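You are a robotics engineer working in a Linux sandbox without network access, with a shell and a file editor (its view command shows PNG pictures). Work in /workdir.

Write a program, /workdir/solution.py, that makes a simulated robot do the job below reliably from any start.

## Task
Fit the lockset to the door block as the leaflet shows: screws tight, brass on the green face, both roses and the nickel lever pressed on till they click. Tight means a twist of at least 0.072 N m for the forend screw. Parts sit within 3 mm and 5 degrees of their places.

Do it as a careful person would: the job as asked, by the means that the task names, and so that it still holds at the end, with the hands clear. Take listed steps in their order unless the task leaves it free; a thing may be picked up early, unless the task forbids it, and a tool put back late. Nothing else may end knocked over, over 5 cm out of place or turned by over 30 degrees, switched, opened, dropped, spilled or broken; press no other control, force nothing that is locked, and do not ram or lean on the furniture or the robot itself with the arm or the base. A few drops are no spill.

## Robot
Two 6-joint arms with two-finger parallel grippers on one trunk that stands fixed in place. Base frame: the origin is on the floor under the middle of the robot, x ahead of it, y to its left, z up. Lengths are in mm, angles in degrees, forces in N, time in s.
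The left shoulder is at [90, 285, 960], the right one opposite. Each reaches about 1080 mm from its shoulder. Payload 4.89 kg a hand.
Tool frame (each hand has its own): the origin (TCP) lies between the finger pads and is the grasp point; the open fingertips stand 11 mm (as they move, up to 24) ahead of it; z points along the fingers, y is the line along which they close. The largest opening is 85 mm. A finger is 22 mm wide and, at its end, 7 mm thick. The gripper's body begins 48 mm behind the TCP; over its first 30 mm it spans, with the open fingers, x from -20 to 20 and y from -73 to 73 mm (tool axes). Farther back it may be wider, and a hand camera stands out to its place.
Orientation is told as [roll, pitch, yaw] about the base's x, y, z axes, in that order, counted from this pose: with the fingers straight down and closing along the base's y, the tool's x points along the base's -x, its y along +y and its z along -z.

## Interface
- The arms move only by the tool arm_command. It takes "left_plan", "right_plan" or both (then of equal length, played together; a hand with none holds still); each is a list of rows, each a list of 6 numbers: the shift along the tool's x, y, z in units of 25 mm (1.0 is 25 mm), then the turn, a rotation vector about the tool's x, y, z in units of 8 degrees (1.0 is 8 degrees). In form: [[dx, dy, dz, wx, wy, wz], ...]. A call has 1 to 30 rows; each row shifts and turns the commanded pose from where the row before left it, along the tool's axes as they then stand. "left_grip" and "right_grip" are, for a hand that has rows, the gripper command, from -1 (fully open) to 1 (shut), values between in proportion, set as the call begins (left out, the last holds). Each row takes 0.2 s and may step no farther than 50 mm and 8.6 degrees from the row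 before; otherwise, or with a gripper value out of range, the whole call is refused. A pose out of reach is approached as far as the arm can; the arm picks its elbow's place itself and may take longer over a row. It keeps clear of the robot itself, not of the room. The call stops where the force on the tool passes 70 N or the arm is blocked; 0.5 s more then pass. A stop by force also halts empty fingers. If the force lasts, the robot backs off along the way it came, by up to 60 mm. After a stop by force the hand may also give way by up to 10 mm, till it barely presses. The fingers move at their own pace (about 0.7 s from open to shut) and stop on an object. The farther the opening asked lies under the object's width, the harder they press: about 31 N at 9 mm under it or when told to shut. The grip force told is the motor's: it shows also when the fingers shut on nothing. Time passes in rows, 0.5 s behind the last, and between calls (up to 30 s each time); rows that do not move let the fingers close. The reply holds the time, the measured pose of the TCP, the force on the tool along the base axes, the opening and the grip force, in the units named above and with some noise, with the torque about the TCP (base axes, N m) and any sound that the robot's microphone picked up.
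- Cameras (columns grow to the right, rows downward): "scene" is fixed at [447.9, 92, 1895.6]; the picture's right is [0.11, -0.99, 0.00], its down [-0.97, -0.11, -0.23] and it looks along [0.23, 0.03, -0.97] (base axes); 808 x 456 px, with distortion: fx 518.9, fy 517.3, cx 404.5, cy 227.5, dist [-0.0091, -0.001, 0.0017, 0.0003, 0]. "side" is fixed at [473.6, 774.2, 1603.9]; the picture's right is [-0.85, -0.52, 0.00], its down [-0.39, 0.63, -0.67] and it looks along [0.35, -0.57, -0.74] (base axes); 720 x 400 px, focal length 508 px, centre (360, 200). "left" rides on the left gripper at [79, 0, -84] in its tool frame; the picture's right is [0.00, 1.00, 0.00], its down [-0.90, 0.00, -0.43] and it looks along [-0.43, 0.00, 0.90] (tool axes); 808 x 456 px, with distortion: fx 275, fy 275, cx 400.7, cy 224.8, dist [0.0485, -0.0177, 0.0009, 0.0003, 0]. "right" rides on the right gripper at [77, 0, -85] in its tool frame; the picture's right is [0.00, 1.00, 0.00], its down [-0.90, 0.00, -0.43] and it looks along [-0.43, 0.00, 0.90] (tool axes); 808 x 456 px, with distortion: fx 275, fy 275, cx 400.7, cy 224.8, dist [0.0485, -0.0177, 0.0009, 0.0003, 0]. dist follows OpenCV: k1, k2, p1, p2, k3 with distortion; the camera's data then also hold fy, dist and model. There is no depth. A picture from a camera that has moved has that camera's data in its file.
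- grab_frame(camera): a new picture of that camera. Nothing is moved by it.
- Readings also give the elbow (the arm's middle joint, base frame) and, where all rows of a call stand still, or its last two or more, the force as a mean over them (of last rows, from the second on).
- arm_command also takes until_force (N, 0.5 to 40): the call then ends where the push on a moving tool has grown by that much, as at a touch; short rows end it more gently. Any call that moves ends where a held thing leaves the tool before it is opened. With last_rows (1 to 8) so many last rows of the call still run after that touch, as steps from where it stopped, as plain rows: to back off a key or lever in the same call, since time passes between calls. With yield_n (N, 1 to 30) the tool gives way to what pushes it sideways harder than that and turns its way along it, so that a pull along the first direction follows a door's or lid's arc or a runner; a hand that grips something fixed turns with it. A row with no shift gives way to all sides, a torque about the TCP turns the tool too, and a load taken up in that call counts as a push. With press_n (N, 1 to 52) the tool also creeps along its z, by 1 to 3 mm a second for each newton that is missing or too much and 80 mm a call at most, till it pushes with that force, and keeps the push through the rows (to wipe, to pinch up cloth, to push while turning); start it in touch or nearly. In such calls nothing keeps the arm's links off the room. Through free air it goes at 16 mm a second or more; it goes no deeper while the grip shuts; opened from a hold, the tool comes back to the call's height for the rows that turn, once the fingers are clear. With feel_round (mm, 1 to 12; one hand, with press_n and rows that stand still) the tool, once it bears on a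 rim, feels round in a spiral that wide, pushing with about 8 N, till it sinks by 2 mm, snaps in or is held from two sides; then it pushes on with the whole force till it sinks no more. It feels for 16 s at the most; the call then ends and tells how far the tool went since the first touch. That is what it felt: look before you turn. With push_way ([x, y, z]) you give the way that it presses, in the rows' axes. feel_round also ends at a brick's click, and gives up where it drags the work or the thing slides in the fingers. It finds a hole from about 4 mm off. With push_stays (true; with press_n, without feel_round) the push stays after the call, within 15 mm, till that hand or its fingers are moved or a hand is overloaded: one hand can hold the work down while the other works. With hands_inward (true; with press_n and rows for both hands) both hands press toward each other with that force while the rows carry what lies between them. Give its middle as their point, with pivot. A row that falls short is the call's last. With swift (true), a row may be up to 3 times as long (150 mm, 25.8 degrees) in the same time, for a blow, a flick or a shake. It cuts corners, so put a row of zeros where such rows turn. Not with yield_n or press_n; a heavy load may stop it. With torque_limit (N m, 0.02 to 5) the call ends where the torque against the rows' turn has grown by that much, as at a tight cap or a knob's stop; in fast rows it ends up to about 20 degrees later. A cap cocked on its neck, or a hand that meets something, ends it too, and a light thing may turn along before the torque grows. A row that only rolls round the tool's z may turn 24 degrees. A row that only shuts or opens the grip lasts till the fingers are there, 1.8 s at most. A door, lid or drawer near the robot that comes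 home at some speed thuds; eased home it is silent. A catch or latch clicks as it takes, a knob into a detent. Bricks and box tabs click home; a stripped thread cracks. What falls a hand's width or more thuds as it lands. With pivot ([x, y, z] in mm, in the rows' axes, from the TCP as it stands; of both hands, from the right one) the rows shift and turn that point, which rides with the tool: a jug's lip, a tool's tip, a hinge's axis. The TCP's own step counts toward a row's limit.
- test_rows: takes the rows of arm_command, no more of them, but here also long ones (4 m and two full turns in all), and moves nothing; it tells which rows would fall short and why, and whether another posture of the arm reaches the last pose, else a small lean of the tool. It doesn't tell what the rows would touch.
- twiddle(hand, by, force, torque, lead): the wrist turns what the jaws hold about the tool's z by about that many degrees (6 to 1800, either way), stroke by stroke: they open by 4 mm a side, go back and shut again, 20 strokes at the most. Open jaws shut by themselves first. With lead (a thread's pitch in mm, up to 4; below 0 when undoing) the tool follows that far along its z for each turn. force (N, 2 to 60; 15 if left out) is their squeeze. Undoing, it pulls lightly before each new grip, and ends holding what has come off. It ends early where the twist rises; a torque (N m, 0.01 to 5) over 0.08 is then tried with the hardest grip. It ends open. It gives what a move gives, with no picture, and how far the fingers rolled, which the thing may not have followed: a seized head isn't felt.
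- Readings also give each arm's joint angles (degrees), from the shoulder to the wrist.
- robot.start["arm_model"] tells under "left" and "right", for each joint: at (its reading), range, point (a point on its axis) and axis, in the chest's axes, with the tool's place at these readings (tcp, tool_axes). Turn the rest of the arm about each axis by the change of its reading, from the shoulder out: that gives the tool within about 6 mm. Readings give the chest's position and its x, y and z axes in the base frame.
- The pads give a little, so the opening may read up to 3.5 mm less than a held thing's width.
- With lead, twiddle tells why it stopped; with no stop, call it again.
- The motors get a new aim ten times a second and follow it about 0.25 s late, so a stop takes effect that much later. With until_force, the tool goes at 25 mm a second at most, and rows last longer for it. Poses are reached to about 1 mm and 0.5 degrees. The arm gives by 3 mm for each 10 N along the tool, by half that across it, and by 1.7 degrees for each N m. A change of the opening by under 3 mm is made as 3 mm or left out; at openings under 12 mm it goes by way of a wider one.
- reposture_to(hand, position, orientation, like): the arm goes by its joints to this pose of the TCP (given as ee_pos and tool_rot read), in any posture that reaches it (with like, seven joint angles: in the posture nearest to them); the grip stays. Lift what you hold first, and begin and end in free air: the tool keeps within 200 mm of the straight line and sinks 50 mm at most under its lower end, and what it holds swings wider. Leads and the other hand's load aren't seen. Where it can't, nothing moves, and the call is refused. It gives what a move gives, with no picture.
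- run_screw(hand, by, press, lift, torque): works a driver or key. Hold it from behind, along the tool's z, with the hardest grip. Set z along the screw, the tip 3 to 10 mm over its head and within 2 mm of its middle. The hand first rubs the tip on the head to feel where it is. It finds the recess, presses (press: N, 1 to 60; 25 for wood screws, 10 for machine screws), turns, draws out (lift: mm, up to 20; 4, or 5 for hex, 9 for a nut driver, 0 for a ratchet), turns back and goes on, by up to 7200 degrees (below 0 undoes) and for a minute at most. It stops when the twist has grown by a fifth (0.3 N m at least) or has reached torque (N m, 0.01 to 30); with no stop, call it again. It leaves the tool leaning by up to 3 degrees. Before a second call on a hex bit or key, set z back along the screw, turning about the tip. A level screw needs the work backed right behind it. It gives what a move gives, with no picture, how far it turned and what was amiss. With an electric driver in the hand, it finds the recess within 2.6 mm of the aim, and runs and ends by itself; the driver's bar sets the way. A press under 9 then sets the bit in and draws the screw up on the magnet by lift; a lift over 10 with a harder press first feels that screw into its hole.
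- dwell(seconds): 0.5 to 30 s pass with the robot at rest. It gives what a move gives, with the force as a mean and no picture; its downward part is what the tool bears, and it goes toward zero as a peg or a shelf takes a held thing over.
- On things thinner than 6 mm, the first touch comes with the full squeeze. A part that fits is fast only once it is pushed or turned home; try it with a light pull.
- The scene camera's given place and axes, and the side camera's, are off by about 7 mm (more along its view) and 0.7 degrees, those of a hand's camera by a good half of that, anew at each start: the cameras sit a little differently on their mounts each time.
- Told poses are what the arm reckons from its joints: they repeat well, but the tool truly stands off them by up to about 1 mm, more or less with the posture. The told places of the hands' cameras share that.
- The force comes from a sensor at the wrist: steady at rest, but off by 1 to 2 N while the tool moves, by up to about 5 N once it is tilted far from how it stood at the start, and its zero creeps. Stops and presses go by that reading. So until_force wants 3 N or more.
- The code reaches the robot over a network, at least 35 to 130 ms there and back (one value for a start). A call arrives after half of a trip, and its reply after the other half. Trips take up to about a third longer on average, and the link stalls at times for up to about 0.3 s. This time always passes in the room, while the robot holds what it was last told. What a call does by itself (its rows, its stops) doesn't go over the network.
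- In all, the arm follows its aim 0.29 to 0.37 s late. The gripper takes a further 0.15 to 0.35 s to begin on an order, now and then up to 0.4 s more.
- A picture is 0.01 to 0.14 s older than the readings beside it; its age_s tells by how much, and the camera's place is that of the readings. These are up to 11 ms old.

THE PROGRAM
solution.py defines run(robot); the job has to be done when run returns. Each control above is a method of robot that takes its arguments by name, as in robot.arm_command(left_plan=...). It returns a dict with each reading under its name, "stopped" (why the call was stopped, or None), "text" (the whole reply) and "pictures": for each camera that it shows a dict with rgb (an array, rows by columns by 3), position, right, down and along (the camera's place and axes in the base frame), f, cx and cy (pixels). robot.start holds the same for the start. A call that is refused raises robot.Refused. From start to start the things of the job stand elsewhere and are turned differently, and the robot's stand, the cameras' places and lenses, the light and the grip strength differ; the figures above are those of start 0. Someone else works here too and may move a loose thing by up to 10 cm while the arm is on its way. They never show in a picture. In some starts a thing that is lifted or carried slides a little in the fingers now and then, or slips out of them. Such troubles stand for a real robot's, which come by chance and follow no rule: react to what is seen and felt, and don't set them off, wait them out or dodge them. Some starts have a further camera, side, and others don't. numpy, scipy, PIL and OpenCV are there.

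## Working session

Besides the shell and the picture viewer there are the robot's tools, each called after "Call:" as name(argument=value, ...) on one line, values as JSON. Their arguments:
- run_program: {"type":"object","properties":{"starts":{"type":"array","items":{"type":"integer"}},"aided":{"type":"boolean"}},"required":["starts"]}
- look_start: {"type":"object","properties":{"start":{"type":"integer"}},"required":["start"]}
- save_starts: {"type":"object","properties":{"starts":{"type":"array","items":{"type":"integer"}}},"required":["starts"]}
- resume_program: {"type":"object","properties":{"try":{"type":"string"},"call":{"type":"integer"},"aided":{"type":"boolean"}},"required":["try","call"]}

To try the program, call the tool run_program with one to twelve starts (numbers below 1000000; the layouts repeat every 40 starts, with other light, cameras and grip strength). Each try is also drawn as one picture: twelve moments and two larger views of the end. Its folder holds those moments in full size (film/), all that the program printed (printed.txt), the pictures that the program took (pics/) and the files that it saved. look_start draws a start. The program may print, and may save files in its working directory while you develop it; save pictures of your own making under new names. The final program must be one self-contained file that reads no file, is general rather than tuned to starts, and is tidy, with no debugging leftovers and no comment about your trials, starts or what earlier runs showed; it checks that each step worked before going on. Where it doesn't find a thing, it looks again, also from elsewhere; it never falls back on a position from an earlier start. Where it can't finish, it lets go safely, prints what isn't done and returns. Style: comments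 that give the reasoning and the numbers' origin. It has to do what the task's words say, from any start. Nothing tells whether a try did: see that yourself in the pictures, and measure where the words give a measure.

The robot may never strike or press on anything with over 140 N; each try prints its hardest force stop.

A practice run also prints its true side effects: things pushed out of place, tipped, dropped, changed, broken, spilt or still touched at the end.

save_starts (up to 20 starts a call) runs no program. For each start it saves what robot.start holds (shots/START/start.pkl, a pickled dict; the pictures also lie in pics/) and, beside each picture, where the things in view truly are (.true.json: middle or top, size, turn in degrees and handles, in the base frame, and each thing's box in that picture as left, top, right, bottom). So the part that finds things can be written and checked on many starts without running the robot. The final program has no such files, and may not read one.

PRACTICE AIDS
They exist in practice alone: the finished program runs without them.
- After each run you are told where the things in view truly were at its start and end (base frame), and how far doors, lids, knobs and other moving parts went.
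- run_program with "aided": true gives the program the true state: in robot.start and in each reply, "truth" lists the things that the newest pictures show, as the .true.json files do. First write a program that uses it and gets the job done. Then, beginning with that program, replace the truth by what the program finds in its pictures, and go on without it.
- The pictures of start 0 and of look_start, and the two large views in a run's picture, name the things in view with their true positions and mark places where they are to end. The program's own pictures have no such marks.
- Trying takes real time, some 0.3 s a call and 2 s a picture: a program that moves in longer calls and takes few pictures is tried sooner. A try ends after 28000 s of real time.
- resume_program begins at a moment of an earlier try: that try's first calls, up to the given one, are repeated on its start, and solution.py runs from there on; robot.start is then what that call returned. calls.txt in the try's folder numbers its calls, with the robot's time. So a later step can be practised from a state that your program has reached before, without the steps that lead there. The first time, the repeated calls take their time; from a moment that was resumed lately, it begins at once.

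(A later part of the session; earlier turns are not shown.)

View /workdir/tmp/a.png

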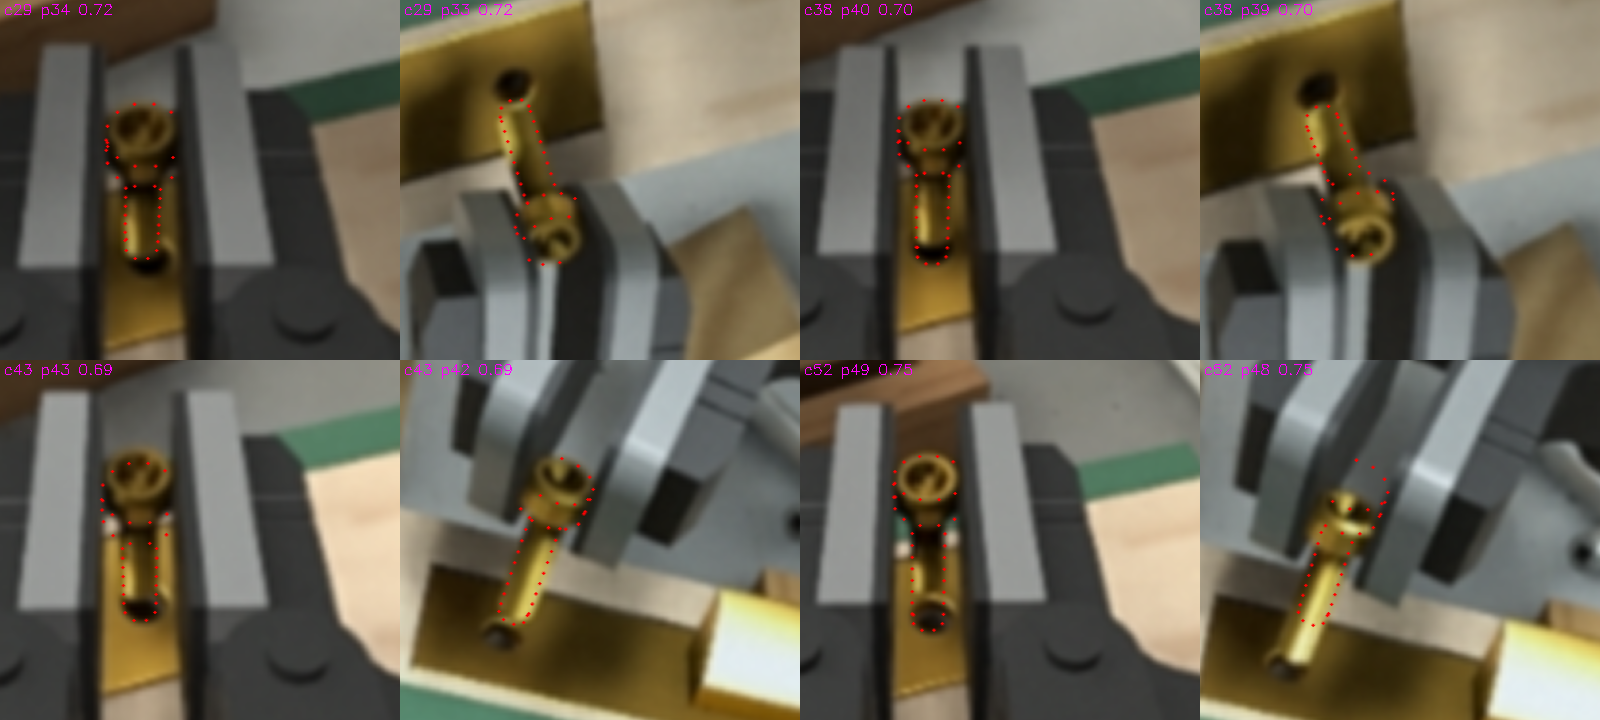

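```bash
cd /workdir; ls src; wc src/*.py; cat be.sh
```

```text
dev.py
e_0.py
e_1.py
e_10.py
e_1b.py
e_2.py
e_3.py
e_4.py
e_5.py
e_6.py
e_7.py
e_8.py
e_9.py
e_x.py
p0_math.py
p1_arm.py
p2_parts.py
p3_vision.py
p4_motion.py
p5_plan.py
p6_eyes.py
p7_job.py
    89    457   6384 src/dev.py
     1      0      1 src/e_0.py
    29    121   2622 src/e_1.py
    17     52   1102 src/e_10.py
    12     36    703 src/e_1b.py
     7     26    475 src/e_2.py
    15     67   1137 src/e_3.py
     7     36    632 src/e_4.py
    20     79   1717 src/e_5.py
     7     35    407 src/e_6.py
    15     46    936 src/e_7.py
    17     50    806 src/e_8.py
     9     31    626 src/e_9.py
    58    248   4105 src/e_x.py
   147    651   5052 src/p0_math.py
   134   1051   6393 src/p1_arm.py
   221   1846  12533 src/p2_parts.py
   364   2635  20889 src/p3_vision.py
   174    947   8138 src/p4_motion.py
   309   2186  16967 src/p5_plan.py
   262   1748  14835 src/p6_eyes.py
   392   2098  18429 src/p7_job.py
  2306  14446 124889 total
cd /workdir/src; cat p?_*.py $1 > ../solution.py
```

```bash
cd /workdir; cat src/p0_math.py src/p1_arm.py src/p2_parts.py
```

```text
import collections
import functools
import itertools
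import math

import cv2
import numpy as np
from scipy.ndimage import maximum_filter
from scipy.optimize import least_squares
from scipy.sparse.csgraph import dijkstra
from scipy.spatial.distance import cdist
from scipy.spatial.transform import Rotation

HANDS = ("left", "right")
OTHER = {"left": "right", "right": "left"}
X, Y, Z = np.eye(3)
CORNERS = np.array([[1, 1], [-1, 1], [-1, -1], [1, -1]])


class Trouble(Exception):
    """A step did not work out; the caller may try it another way."""


class NoWay(Trouble):
    """A move was not even begun, for want of reach or of room."""


# ---------------------------------------------------------------------------
# Poses are 4 x 4 matrices, in millimetres and degrees.
# ---------------------------------------------------------------------------

def unit(v):
    v = np.asarray(v, float)
    return v / np.maximum(np.linalg.norm(v, axis=-1, keepdims=True), 1e-9)


def shift(*v):
    pose = np.eye(4)
    pose[:3, 3] = v[0] if len(v) == 1 else v
    return pose


def turn(axis, degrees):
    pose = np.eye(4)
    pose[:3, :3] = Rotation.from_rotvec(unit(axis) * degrees, degrees=True).as_matrix()
    return pose


def frame(origin, z, x):
    """The pose at origin with this z axis, and its x axis as near to x as can be."""
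    z = unit(z)
    y = unit(np.cross(z, x))
    pose = shift(origin)
    pose[:3, :3] = np.array([np.cross(y, z), y, z]).T
    return pose


def inv(pose):
    return np.linalg.inv(pose)


def carry(pose, points):
    """Points given in a pose's own axes, in the axes that the pose is given in."""
    return np.asarray(points, float) @ np.swapaxes(pose[..., :3, :3], -1, -2) + (
        pose[..., None, :3, 3] if pose.ndim > 2 else pose[:3, 3])


def pose_of(step):
    """Six numbers (a shift, then a rotation vector) as a pose."""
    pose = shift(step[:3])
    pose[:3, :3] = Rotation.from_rotvec(step[3:], degrees=True).as_matrix()
    return pose


def step_of(pose):
    return np.r_[pose[:3, 3], Rotation.from_matrix(pose[:3, :3]).as_rotvec(degrees=True)]


def apart(a, b):
    """The distance and the angle between two poses."""
    step = step_of(inv(a) @ b)
    return np.linalg.norm(step[:3]), np.linalg.norm(step[3:])


def line(a, b, count):
    """count poses on the straight way from a (left out) to b."""
    step = step_of(inv(a) @ b)
    return np.array([a @ pose_of(step * k / count) for k in range(1, count + 1)])


class Solid:
    """A prism whose section is a rounded rectangle: a box, a round bar or an oval bar."""

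    def __init__(self, pose, size, corner=0.0):
        self.pose, self.size, self.corner = pose, np.asarray(size, float), corner

    def at(self, pose):
        return Solid(pose @ self.pose, self.size, self.corner)

    def balls(self):
        """Balls (x, y, z, radius) that about fill the prism."""
        radius = max(self.size.min() / 2, 4.0)
        free = np.maximum(self.size / 2 - radius, 0)
        grid = np.array(list(itertools.product(
            *[np.linspace(-f, f, 1 + math.ceil(f / max(radius * 0.8, 6))) for f in free])))
        if self.corner > radius:
            core = self.size[:2] / 2 - self.corner
            nearest = np.clip(grid[:, :2], -core, core)
            out = grid[:, :2] - nearest
            reach = np.minimum(np.linalg.norm(out, axis=1, keepdims=True), self.corner - radius)
            grid[:, :2] = nearest + unit(out) * reach
        return np.c_[carry(self.pose, grid), np.full(len(grid), radius)]


def box(x, y, z, corner=0.0):
    """The prism between these limits, with its upright edges rounded."""
    limits = np.array([x, y, z], float)
    return Solid(shift(limits.mean(1)), limits[:, 1] - limits[:, 0], corner)


def bar(a, b, diameter):
    a, b = np.asarray(a, float), np.asarray(b, float)
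    side = X if abs(unit(b - a)[0]) < 0.9 else Y
    return Solid(frame((a + b) / 2, b - a, side),
                 (diameter, diameter, np.linalg.norm(b - a)), diameter / 2)


class Solids:
    """Several solids, laid out so that many points can be tested at once."""

    def __init__(self, solids):
        back = np.array([inv(s.pose) for s in solids], np.float32)
        self.axes = [np.ascontiguousarray(back[:, k, :3].T) for k in range(3)]
        self.origin = [back[:, k, 3] for k in range(3)]
        self.corner = np.array([s.corner for s in solids], np.float32)
        self.half = np.array([s.size / 2 for s in solids], np.float32).T

    def distance(self, points):
        """The signed distance from each point to the nearest solid."""
        points = points.astype(np.float32)
        x, y, z = (np.abs(points @ self.axes[k] + self.origin[k]) - self.half[k] for k in range(3))
        x, y = x + self.corner, y + self.corner
        flat = (np.sqrt(np.maximum(x, 0) ** 2 + np.maximum(y, 0) ** 2)
                + np.minimum(np.maximum(x, y), 0) - self.corner)
        return (np.sqrt(np.maximum(flat, 0) ** 2 + np.maximum(z, 0) ** 2)
                + np.minimum(np.maximum(flat, z), 0)).min(-1)


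# ---------------------------------------------------------------------------
# The arms.  The lengths and ranges are those of robot.start["arm_model"]; the
# left arm is the mirror image of the right one.
# ---------------------------------------------------------------------------

ARM_BASE = np.array([60.0, -420.0, 960.0])
UPPER_ARM, FOREARM, WRIST_OUT, WRIST_ON, TOOL_LENGTH = 425.0, 392.0, 134.0, 100.0, 242.0
# The shoulder's ranges are cut to the space before the robot, and the fifth
# joint's so that the wrist keeps to one posture, well off its singularities.
JOINT_RANGE = np.array([[-75, 100], [-60, 112], [10, 160], [-63, 270], [12, 164], [-172, 172]], float)
TOOL_AT_ZERO = np.array([[-1.0, 0, 0], [0, 0, 1], [0, 1, 0]])
MIRROR = np.diag([1.0, -1, 1, 1])
TOOL_DOWN = np.diag([-1.0, 1, -1])


def spin(axis, radians):
    """Rotation matrices about one of the base's axes, for an array of angles."""
    i, j = (axis + 1) % 3, (axis + 2) % 3
    out = np.zeros(np.shape(radians) + (3, 3))
    out[..., axis, axis] = 1
    out[..., i, i] = out[..., j, j] = np.cos(radians)
    out[..., j, i] = np.sin(radians)
    out[..., i, j] = -np.sin(radians)
    return out


def forward(hand, joints):
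    """For rows of joint angles: the arm's seven corner points, and the tool's pose."""
    q = np.radians(np.atleast_2d(joints))
    axes = spin(2, q[:, 0])
    across = axes[:, :, 1]
    axes = axes @ spin(1, q[:, 1])
    elbow = ARM_BASE + UPPER_ARM * axes[:, :, 2]
    axes = axes @ spin(1, q[:, 2])
    wrist = elbow + FOREARM * axes[:, :, 2]
    axes = axes @ spin(1, -q[:, 3])
    last = wrist + WRIST_OUT * across + WRIST_ON * axes[:, :, 0]
    axes = axes @ spin(0, -q[:, 4])
    tool = np.tile(np.eye(4), (len(q), 1, 1))
    tool[:, :3, 3] = last + TOOL_LENGTH * axes[:, :, 1]
    tool[:, :3, :3] = axes @ spin(1, q[:, 5]) @ TOOL_AT_ZERO
    points = np.stack([ARM_BASE + 138 * across, elbow + 138 * across, elbow + 7 * across,
                       wrist + 7 * across, wrist + WRIST_OUT * across, last, tool[:, :3, 3]], 1)
    if hand == "left":
        return points * [1, -1, 1], MIRROR @ tool @ MIRROR
    return points, tool


def joints_for(hand, tool):
    """The joint angles for one or many tool poses; NaN where the arm is too short."""
    if hand == "left":
        tool = MIRROR @ tool @ MIRROR
    last = tool[..., :3, 3] - TOOL_LENGTH * tool[..., :3, 2] - ARM_BASE
    with np.errstate(invalid="ignore"):
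        radial = np.sqrt(last[..., 0] ** 2 + last[..., 1] ** 2 - WRIST_OUT ** 2)
        q1 = np.arctan2(last[..., 1], last[..., 0]) - np.arctan2(WRIST_OUT, radial)
        m = spin(2, -q1) @ tool[..., :3, :3] @ TOOL_AT_ZERO.T
        q5 = np.arccos(np.clip(m[..., 1, 1], -1, 1))
        pitch = np.arctan2(-m[..., 0, 1], -m[..., 2, 1])
        q6 = np.arctan2(-m[..., 1, 0], m[..., 1, 2])
        out, up = radial - WRIST_ON * np.cos(pitch), last[..., 2] + WRIST_ON * np.sin(pitch)
        q3 = np.arccos((out ** 2 + up ** 2 - UPPER_ARM ** 2 - FOREARM ** 2) / (2 * UPPER_ARM * FOREARM))
        q2 = np.arctan2(out, up) - np.arctan2(FOREARM * np.sin(q3), UPPER_ARM + FOREARM * np.cos(q3))
    joints = np.degrees(np.stack([q1, q2, q3, q2 + q3 - pitch, q5, q6], -1))
    joints[..., 3] = (joints[..., 3] + 76) % 360 - 76
    return joints


def leeway(joints):
    """Degrees left to the nearest end of a joint's range; negative out of reach."""
    room = np.minimum(joints - JOINT_RANGE[:, 0], JOINT_RANGE[:, 1] - joints).min(-1)
    return np.nan_to_num(room, nan=-99.0)


def link_balls():
    """Balls along the links, as weights of the corner points, and their radii."""
    weights, radii = [], []
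    for a, b, first, last, count, radius in (
            (0, 1, 0.15, 1.0, 7, 56), (2, 1, 0.15, 1.08, 3, 60), (2, 3, 0.12, 0.9, 8, 42),
            (3, 4, -0.15, 1.0, 5, 43), (4, 5, 0.4, 1.1, 3, 43), (5, 6, -0.08, 0.2, 3, 43)):
        for share in np.linspace(first, last, count):
            weights.append(np.eye(7)[a] * (1 - share) + np.eye(7)[b] * share)
            radii.append(radius)
    return np.array(weights), np.array(radii, float)


LINK_WEIGHTS, LINK_RADII = link_balls()
LONG_LINKS = 18  # so many of these balls make up the upper arm, the elbow and the forearm
FINGER_BALLS = 18  # so many of a hand's balls make up the two fingers' ends


def fingertip(opening):
    """How far the fingertips stand ahead of the TCP: they swing on links 57 mm long."""
    return 24.1 - 57 + math.sqrt(57 ** 2 - (opening / 2 - 6) ** 2)


def hand_balls(opening):
    """The gripper with its camera as balls (x, y, z, radius), in the tool's axes.

    Each radius includes the berth that this piece is to be given: next to none
    at the fingertips, more farther back, where an error of angle counts.
    """
    tip, half = fingertip(opening), opening / 2
    finger = [(x, half + 3.5, tip - 3.5, 3.5) for x in (-7.5, 0, 7.5)]
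    finger += [(x, half + 6.5, tip - back, 7) for x in (-4.5, 4.5) for back in (12, 22, 32)]
    finger += [(x, half + out, tip - 45, 11) for x in (-5, 5) for out in (10, 22)]
    outer = 52 + 0.14 * opening
    finger += [(0, (half + 22 + outer) / 2, (tip - 113) / 2, 19), (0, outer - 4, -74, 22)]
    balls = [(x, side * y, z, r) for x, y, z, r in finger for side in (-1, 1)]
    balls += [(0, y, -68, 24) for y in (-22, 0, 22)] + [(0, y, -98, 38) for y in (-20, 20)]
    balls += [(0, 0, -130, 47), (0, 0, -162, 48), (-40, 0, -104, 30), (55, 0, -108, 22), (88, 0, -98, 29)]
    return np.array(balls, float)


def hand_solids(opening):
    """What of the gripper can stand in a camera's line of sight."""
    tip, half = fingertip(opening), opening / 2
    solids = [box((-22, 22), (-66, 66), (-100, -46)), bar((0, 0, -260), (0, 0, -95), 80)]
    for side in (0, 180):
        solids += [s.at(turn(Z, side)) for s in (
            box((-11.5, 11.5), (half - 0.3, half + 8), (tip - 38, tip + 0.5)),
            box((-11.5, 11.5), (half + 6, half + 14), (tip - 38, tip - 5)),
            box((-16, 16), (half, half + 36), (-50, tip - 36)))]
    return solids



def arm_solids(hand, joints, tool, opening):
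    """What of an arm can stand in a camera's line of sight."""
    points = forward(hand, joints)[0][0]
    links = [bar(points[a], points[b], diameter) for a, b, diameter in (
        (0, 1, 115), (1, 2, 125), (2, 3, 90), (3, 4, 95), (4, 5, 95))]
    return links + [s.at(tool) for s in hand_solids(opening)]

# ---------------------------------------------------------------------------
# The things.  Sizes were measured in close pictures from the hand cameras.
# The door's axes: origin in the middle of its upper edge, x along that edge
# from the cylinder's hole toward the spindle's, y out of the green face, z up.
# Every part's axes are laid so that it goes home along its own -z.
# ---------------------------------------------------------------------------

TABLE = 720.0
DOOR_HEIGHT = 180.0
FACE = 22.1                    # half the door's thickness
SPINDLE = np.array([30.0, 0.0, -57.0])
OVAL = np.array([-27.0, 0.0, -57.0])
SCREW_HOLES = (68.0, -68.0)
PLATE, ROSE_HEIGHT = 6.4, 10.0  # how far a rose's base plate and the rose stand off the door


class Shape:
    """Solids, flat marks on them (holes, painted lines), and how many turns about z change nothing."""

    def __init__(self, solids, marks=(), turns=1):
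        self.solids, self.marks = solids, list(marks)
        self.twins = np.array([turn(Z, 360 * k / turns) for k in range(turns)])
        self.balls = np.concatenate([s.balls() for s in solids])
        self.middle = np.average([s.pose[:3, 3] for s in solids], 0, [s.size.prod() for s in solids])
        self.radius = np.linalg.norm(self.balls[:, :3] - self.middle, axis=1).max() + 5

    def at(self, pose):
        return [s.at(pose) for s in self.solids]


def mark(middle, out, length, width, rounded=False):
    return Solid(frame(middle, out, X), (length, width, 0), rounded * width / 2)


DOOR = Shape(
    [box((-120, 120), (-FACE, FACE), (-112, 0)), box((-85, 85), (-FACE, FACE), (-169, -112)),
     box((-110, 110), (-60, 60), (-180, -169)), bar(SPINDLE - (FACE + PLATE) * Y, SPINDLE + (FACE + PLATE) * Y, 43.2),
     box((55.5, 82.5), (-45, 45), (-169, -131.4)), box((-82.5, -55.5), (-45, 45), (-169, -131.4))],
    [mark((0, 0, 0), Z, 160.8, 22.8), mark((0, 0, -3.2), Z, 108.6, 14.2), mark((0, 14.1, 0), Z, 240, 0)]
    + [mark((x, 0, -3.2), Z, 4.3, 4.3, True) for x in SCREW_HOLES]
    + [mark(OVAL + FACE * out, out, 31.2, 18.1, True) for out in (Y, -Y)]
    + [mark(SPINDLE + (FACE + PLATE) * out, out, 13, 13, True) for out in (Y, -Y)])
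LOCK = Shape([box((-80, 80), (-11, 11), (-2.6, 0)), box((-54, 54), (-6.5, 6.5), (-78.5, -2.6)),
              box((-44, -12), (-4.7, 4.7), (0, 18)), box((20.2, 39.6), (-5.8, 5.8), (0, 12.5))],
             [mark((x, 0, 0), Z, 5.4, 5.4, True) for x in SCREW_HOLES])
SCREW = Shape([bar((0, 0, -4), (0, 0, 0), 8.8), bar((0, 0, -24), (0, 0, -4), 4.2)])
ROSE = Shape([bar((0, 0, 0), (0, 0, ROSE_HEIGHT), 51.6)],
             [mark((0, 0, ROSE_HEIGHT), Z, 12.1, 12.1, True), mark((0, 0, 0), -Z, 45, 45, True)], turns=24)
CYLINDER = Shape([box((-14.8, 14.8), (-8.3, 8.3), (-46, 0), 8.3), box((-19.3, 19.3), (-12.7, 12.7), (0, 3.5), 12.7),
                  bar((0, 0, 3.5), (0, 0, 11), 10.7), box((-13, 13), (-5, 5), (11, 27))], turns=2)
NICKEL_LEVER = Shape([bar((-8.8, 0, 46), (99.8, 0, 46), 18.7), bar((0, 0, 0), (0, 0, 46), 18)],
                     [mark((0, 0, 0), -Z, 8.6, 8.6)])
BRASS_LEVER = Shape(NICKEL_LEVER.solids + [box((-4, 4), (-4, 4), (-86.3, 0))])

# What else stands on the table, each with its origin on the table top.
LOCK_IN_BLOCK = shift(0, 0, 90.8)
SLOTTED_BLOCK = Shape([box((-75, 75), (-30, 30), (0, 43.6))], turns=2)
LOADED_BLOCK = Shape(SLOTTED_BLOCK.solids + LOCK.at(LOCK_IN_BLOCK), [m.at(LOCK_IN_BLOCK) for m in LOCK.marks])
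DRILLED_BLOCK = Shape([box((-75, 75), (-28, 28), (0, 18))], turns=2)
TOOL_BLOCK = Shape([box((-95, 95), (-35, 35), (0, 70)), box((21, 63), (-21, 21), (100, 226), 6),
                    bar((-42, 0, 100), (-42, 0, 196), 30)])
LEAFLET = Shape([box((0, 297), (-210, 210), (-2, 0)).at(turn(Y, -63)), box((2, 193), (-210, 210), (0, 1))])

# The door's clamp is screwed to the table, so the table and the wall behind it are known with the door.
TABLE_CORNER, TABLE_SIZE = shift(-200, -650, -DOOR_HEIGHT), (560, 1300)  # less the strip by the wall
LEAFLET_PATCH = shift(120, -150, -DOOR_HEIGHT), (385, 790)               # it stands behind the door, facing it
# The strip by the wall is not searched, and is kept clear of, 10 cm high, whatever may lie there.
WALL = [box((520, 700), (-3000, 3000), (-900, 1500)), box((360, 520), (-650, 650), (-DOOR_HEIGHT, -80))]


def resting(shape, axis, degrees):
    """The pose in which a shape, tipped so far, lies on a table at height 0."""
    pose = turn(axis, degrees)
    low = min((s.pose[2, 3] - np.abs(s.pose[2, :3]) @ (s.size / 2 - s.corner * (X + Y))
               - s.corner * np.linalg.norm(s.pose[2, :2])) for s in shape.at(pose))
    return shift(0, 0, -low) @ pose


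SCREW_LYING = resting(SCREW, Y, -83.5)   # on the rim of its head and on its tip


class Grasp:
    """A way to hold a part: the tool's pose in the part's axes, and the part's width there."""

    def __init__(self, pose, width, fits=True, spare=12, cost=0.0):
        """fits tells whether the part can be put home so; spare is how much wider the fingers open."""
        self.pose, self.width, self.opening = pose, width, min(width + spare, 85)
        self.fits, self.cost = fits, cost

    def but(self, pose):
        """This grasp as it has turned out."""
        return Grasp(pose, self.width, self.fits, self.opening - self.width, self.cost)


def pinch(point, closing, approach, tilt, depth, width, cost=0.0, **more):
    """The grasp in which the pads meet a part at point, and reach depth past it along approach.

    Tilted about the closing line, they do so with one corner, and the point lies
    as far inside the pad's end as inside its side.
    """
    sine, cosine = abs(math.sin(math.radians(tilt))), math.cos(math.radians(tilt))
    inside = min(depth / (sine + cosine), 11) if tilt else 11
    ahead = (depth - inside * sine) / cosine
    return Grasp(frame(point, approach, np.cross(closing, approach)) @ turn(Y, tilt)
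                 @ shift(np.sign(tilt) * (11 - inside), 0, ahead - fingertip(width)), width,
                 cost=cost + abs(tilt) / 40, **more)


class Part:
    """A loose thing: its shape, the ways to hold it, its place on the door, and where it is now."""

    def __init__(self, name, shape, brass, rests, grasps=(), home=None, stroke=0.0, short=0.0):
        """rests are the ways it can lie, the likeliest first.

        brass tells its colour where that is needed to know it, and is None elsewhere.
        At stroke from its home it is still some 4 mm clear of the hole's rim.  A light
        push leaves it short of home by so much: the rest takes a snap, or the thread.
        """
        self.name, self.shape, self.brass, self.rests = name, shape, brass, rests
        self.home, self.stroke, self.short = home, stroke, short
        own = Solids(shape.solids)
        self.grasps = [g for g in grasps if all(
            (own.distance(carry(g.pose @ shift(0, 0, -back), balls[:, :3])) > balls[:, 3] - 0.6).all()
            for back, balls in ((0, hand_balls(g.width + 2)), (0, hand_balls(g.opening)),
                                (15, hand_balls(g.opening)), (30, hand_balls(g.opening))))]
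        self.pose = None              # where it lies or sits, in the base frame, if that is known
        self.hand = self.grasp = None  # while it is held
        self.lost_at = None           # where it was last known to be, once it is missed
        self.fitted = False           # it sits in the door, though perhaps not yet home
        self.fast = not short         # it has snapped or been tightened, if it has to
        self.fitters = HANDS

    def lose(self, pose):
        self.lost_at = carry(pose, self.shape.middle)
        self.pose = self.hand = self.grasp = None
        self.fitted, self.fast = False, not self.short


def lock_grasps():
    grasps = [pinch((-24, 0, 9), side * Y, -Z, tilt, 7.5, 10, spare=10)
              for side in (-1, 1) for tilt in (-35, -20, 0, 20, 35)]
    # Lying flat, it can only be taken across its whole height, between the two bolts.
    grasps += [pinch((4, 0, -39.2), a * Z, b * Y, tilt, 5, 78.5, fits=False)
               for a, b in itertools.product((-1, 1), repeat=2) for tilt in (-40, -20, 0, 20, 40)]
    return grasps


def screw_grasps():
    # Across the head, which lies near the pads' edge so that most of the shank stands free.
    grasps = [Grasp(frame((0, 0, -2), -X, side * Z) @ turn(Y, side * lean)
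                    @ shift(side * aside, 0, depth - fingertip(8.8)), 8.8, spare=8, cost=(side < 0) + abs(lean) / 20)
              for side in (1, -1) for lean, aside, depth in ((-6.5, 6, 3.3), (-14, 3, 1.5), (5, 6, 2.4))]
    # Where it lies hemmed in, a leaning hand can nip it from any side and carry it to a better place.
    down = SCREW_LYING[:3, :3].T @ -Z
    for askew, tilt in itertools.product(range(0, 360, 8), (-48, -40, -32, -20, 0, 20, 32, 40, 48)):
        closing = turn(down, askew)[:3, 1]
        grasps.append(pinch((0, 0, -11), closing, down, tilt, 2.4, 26 * abs(closing[2]) + 8.8 * abs(closing[1]),
                            spare=6, fits=False, cost=3 * abs(closing[2])))
    return grasps


def cylinder_grasps():
    tilts = (-70, -55, -40, -25, -12, 0, 12, 25, 40, 55, 70)
    grasps = [pinch((0, 0, 22), X, -Z, tilt, 10, 27) for tilt in tilts]
    grasps += [pinch((0, 0, 21), Y, -Z, tilt, 9, 10, cost=2) for tilt in tilts]
    return grasps + [pinch((0, 0, -24), closing, side * approach, tilt, 7, width, fits=False)
                     for closing, approach, width in ((X, Y, 29.6), (Y, X, 16.6))
                     for side in (-1, 1) for tilt in (-40, -20, 0, 20, 40)]


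def lever_grasps():
    # Flat on the corner, the pads square the lever up and push right behind its neck.
    grasps = [pinch((0, 0, 40), side * Y, turn(Y, angle)[:3, 0], 0, 14, 18.7, spare=16)
              for side in (-1, 1) for angle in (-18, 0, 20, 40, 60, 80)]
    # By the neck alone, the hand may lean along the door.
    grasps += [pinch((0, 0, 24), side * turn(Z, angle)[:3, 1], turn(Z, angle)[:3, 0], 0, 10, 18, cost=3)
               for side in (-1, 1) for angle in (-40, -22, 22, 40)]
    for a, b in itertools.product((-1, 1), repeat=2):
        grasps += [pinch((0, 0, 22), a * X, b * Y, tilt, 8, 18, fits=False) for tilt in (-30, 0, 30)]
        grasps += [pinch((along, 0, 46), a * closing, b * approach, tilt, 8, 18.7, fits=False)
                   for along in (40, 65) for closing, approach in ((Z, Y), (Y, Z))
                   for tilt in (-45, -25, 0, 25, 45)]
    return grasps


def make_parts():
    """The parts, in the order in which the leaflet fits them."""
    def on_face(place, side, height, x):
        return frame(place + side * (FACE + height) * Y, side * Y, x)

    def rose(name, side):
        # The fingertips stay 3.5 mm off the rose's back, or they meet the door before it snaps.
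        grasps = [pinch((0, 0, 7), Y, -Z, tilt, 3.5, 51.6) for tilt in (-50, -35, -20, 0, 20, 35, 50)]
        grasps += [pinch((0, 0, 5), X, Z, tilt, 3.5, 51.6, fits=False) for tilt in (-40, -20, 0, 20, 40)]
        return Part(name, ROSE, side > 0, [resting(ROSE, X, 0), resting(ROSE, X, 180)], grasps,
                    on_face(SPINDLE, side, 0, Z), 11, 2.0)

    def lever(name, side, shape, stroke, short):
        return Part(name, shape, side > 0, [resting(shape, X, -90), resting(shape, X, 90)], lever_grasps(),
                    on_face(SPINDLE, side, ROSE_HEIGHT, -Z), stroke, short)

    return [
        Part("mortise lock", LOCK, None, [resting(LOCK, X, tip) for tip in (86.6, -86.6, 0)],
             lock_grasps(), shift(0, 0, -0.5), 83),
        *[Part(name + " forend screw", SCREW, True, [SCREW_LYING], screw_grasps(), shift(x, 0, 3.5), 23.5, 6.0)
          for name, x in zip(("far", "near"), SCREW_HOLES)],
        rose("nickel rose", -1),
        Part("thumbturn cylinder", CYLINDER, None, [resting(CYLINDER, X, 0), resting(CYLINDER, X, 84.5)],
             cylinder_grasps(), on_face(OVAL, -1, 0, X), 50),
        rose("brass rose", 1),
        lever("brass lever", 1, BRASS_LEVER, 91, 0.0),
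        lever("nickel lever", -1, NICKEL_LEVER, 27, 2.4)]


def make_furniture():
    """What else is on the table, the tallest first."""
    across = [pinch((x, 0, 34), Y, -Z, tilt, 12, 60) for x in (-55, -28, 0, 28, 55) for tilt in (-35, -15, 0, 15, 35)]
    return [Part("leaflet", LEAFLET, None, [np.eye(4)]), Part("tool block", TOOL_BLOCK, None, [np.eye(4)]),
            Part("slotted block", SLOTTED_BLOCK, None, [np.eye(4)], across),
            Part("drilled block", DRILLED_BLOCK, None, [np.eye(4)])]
```

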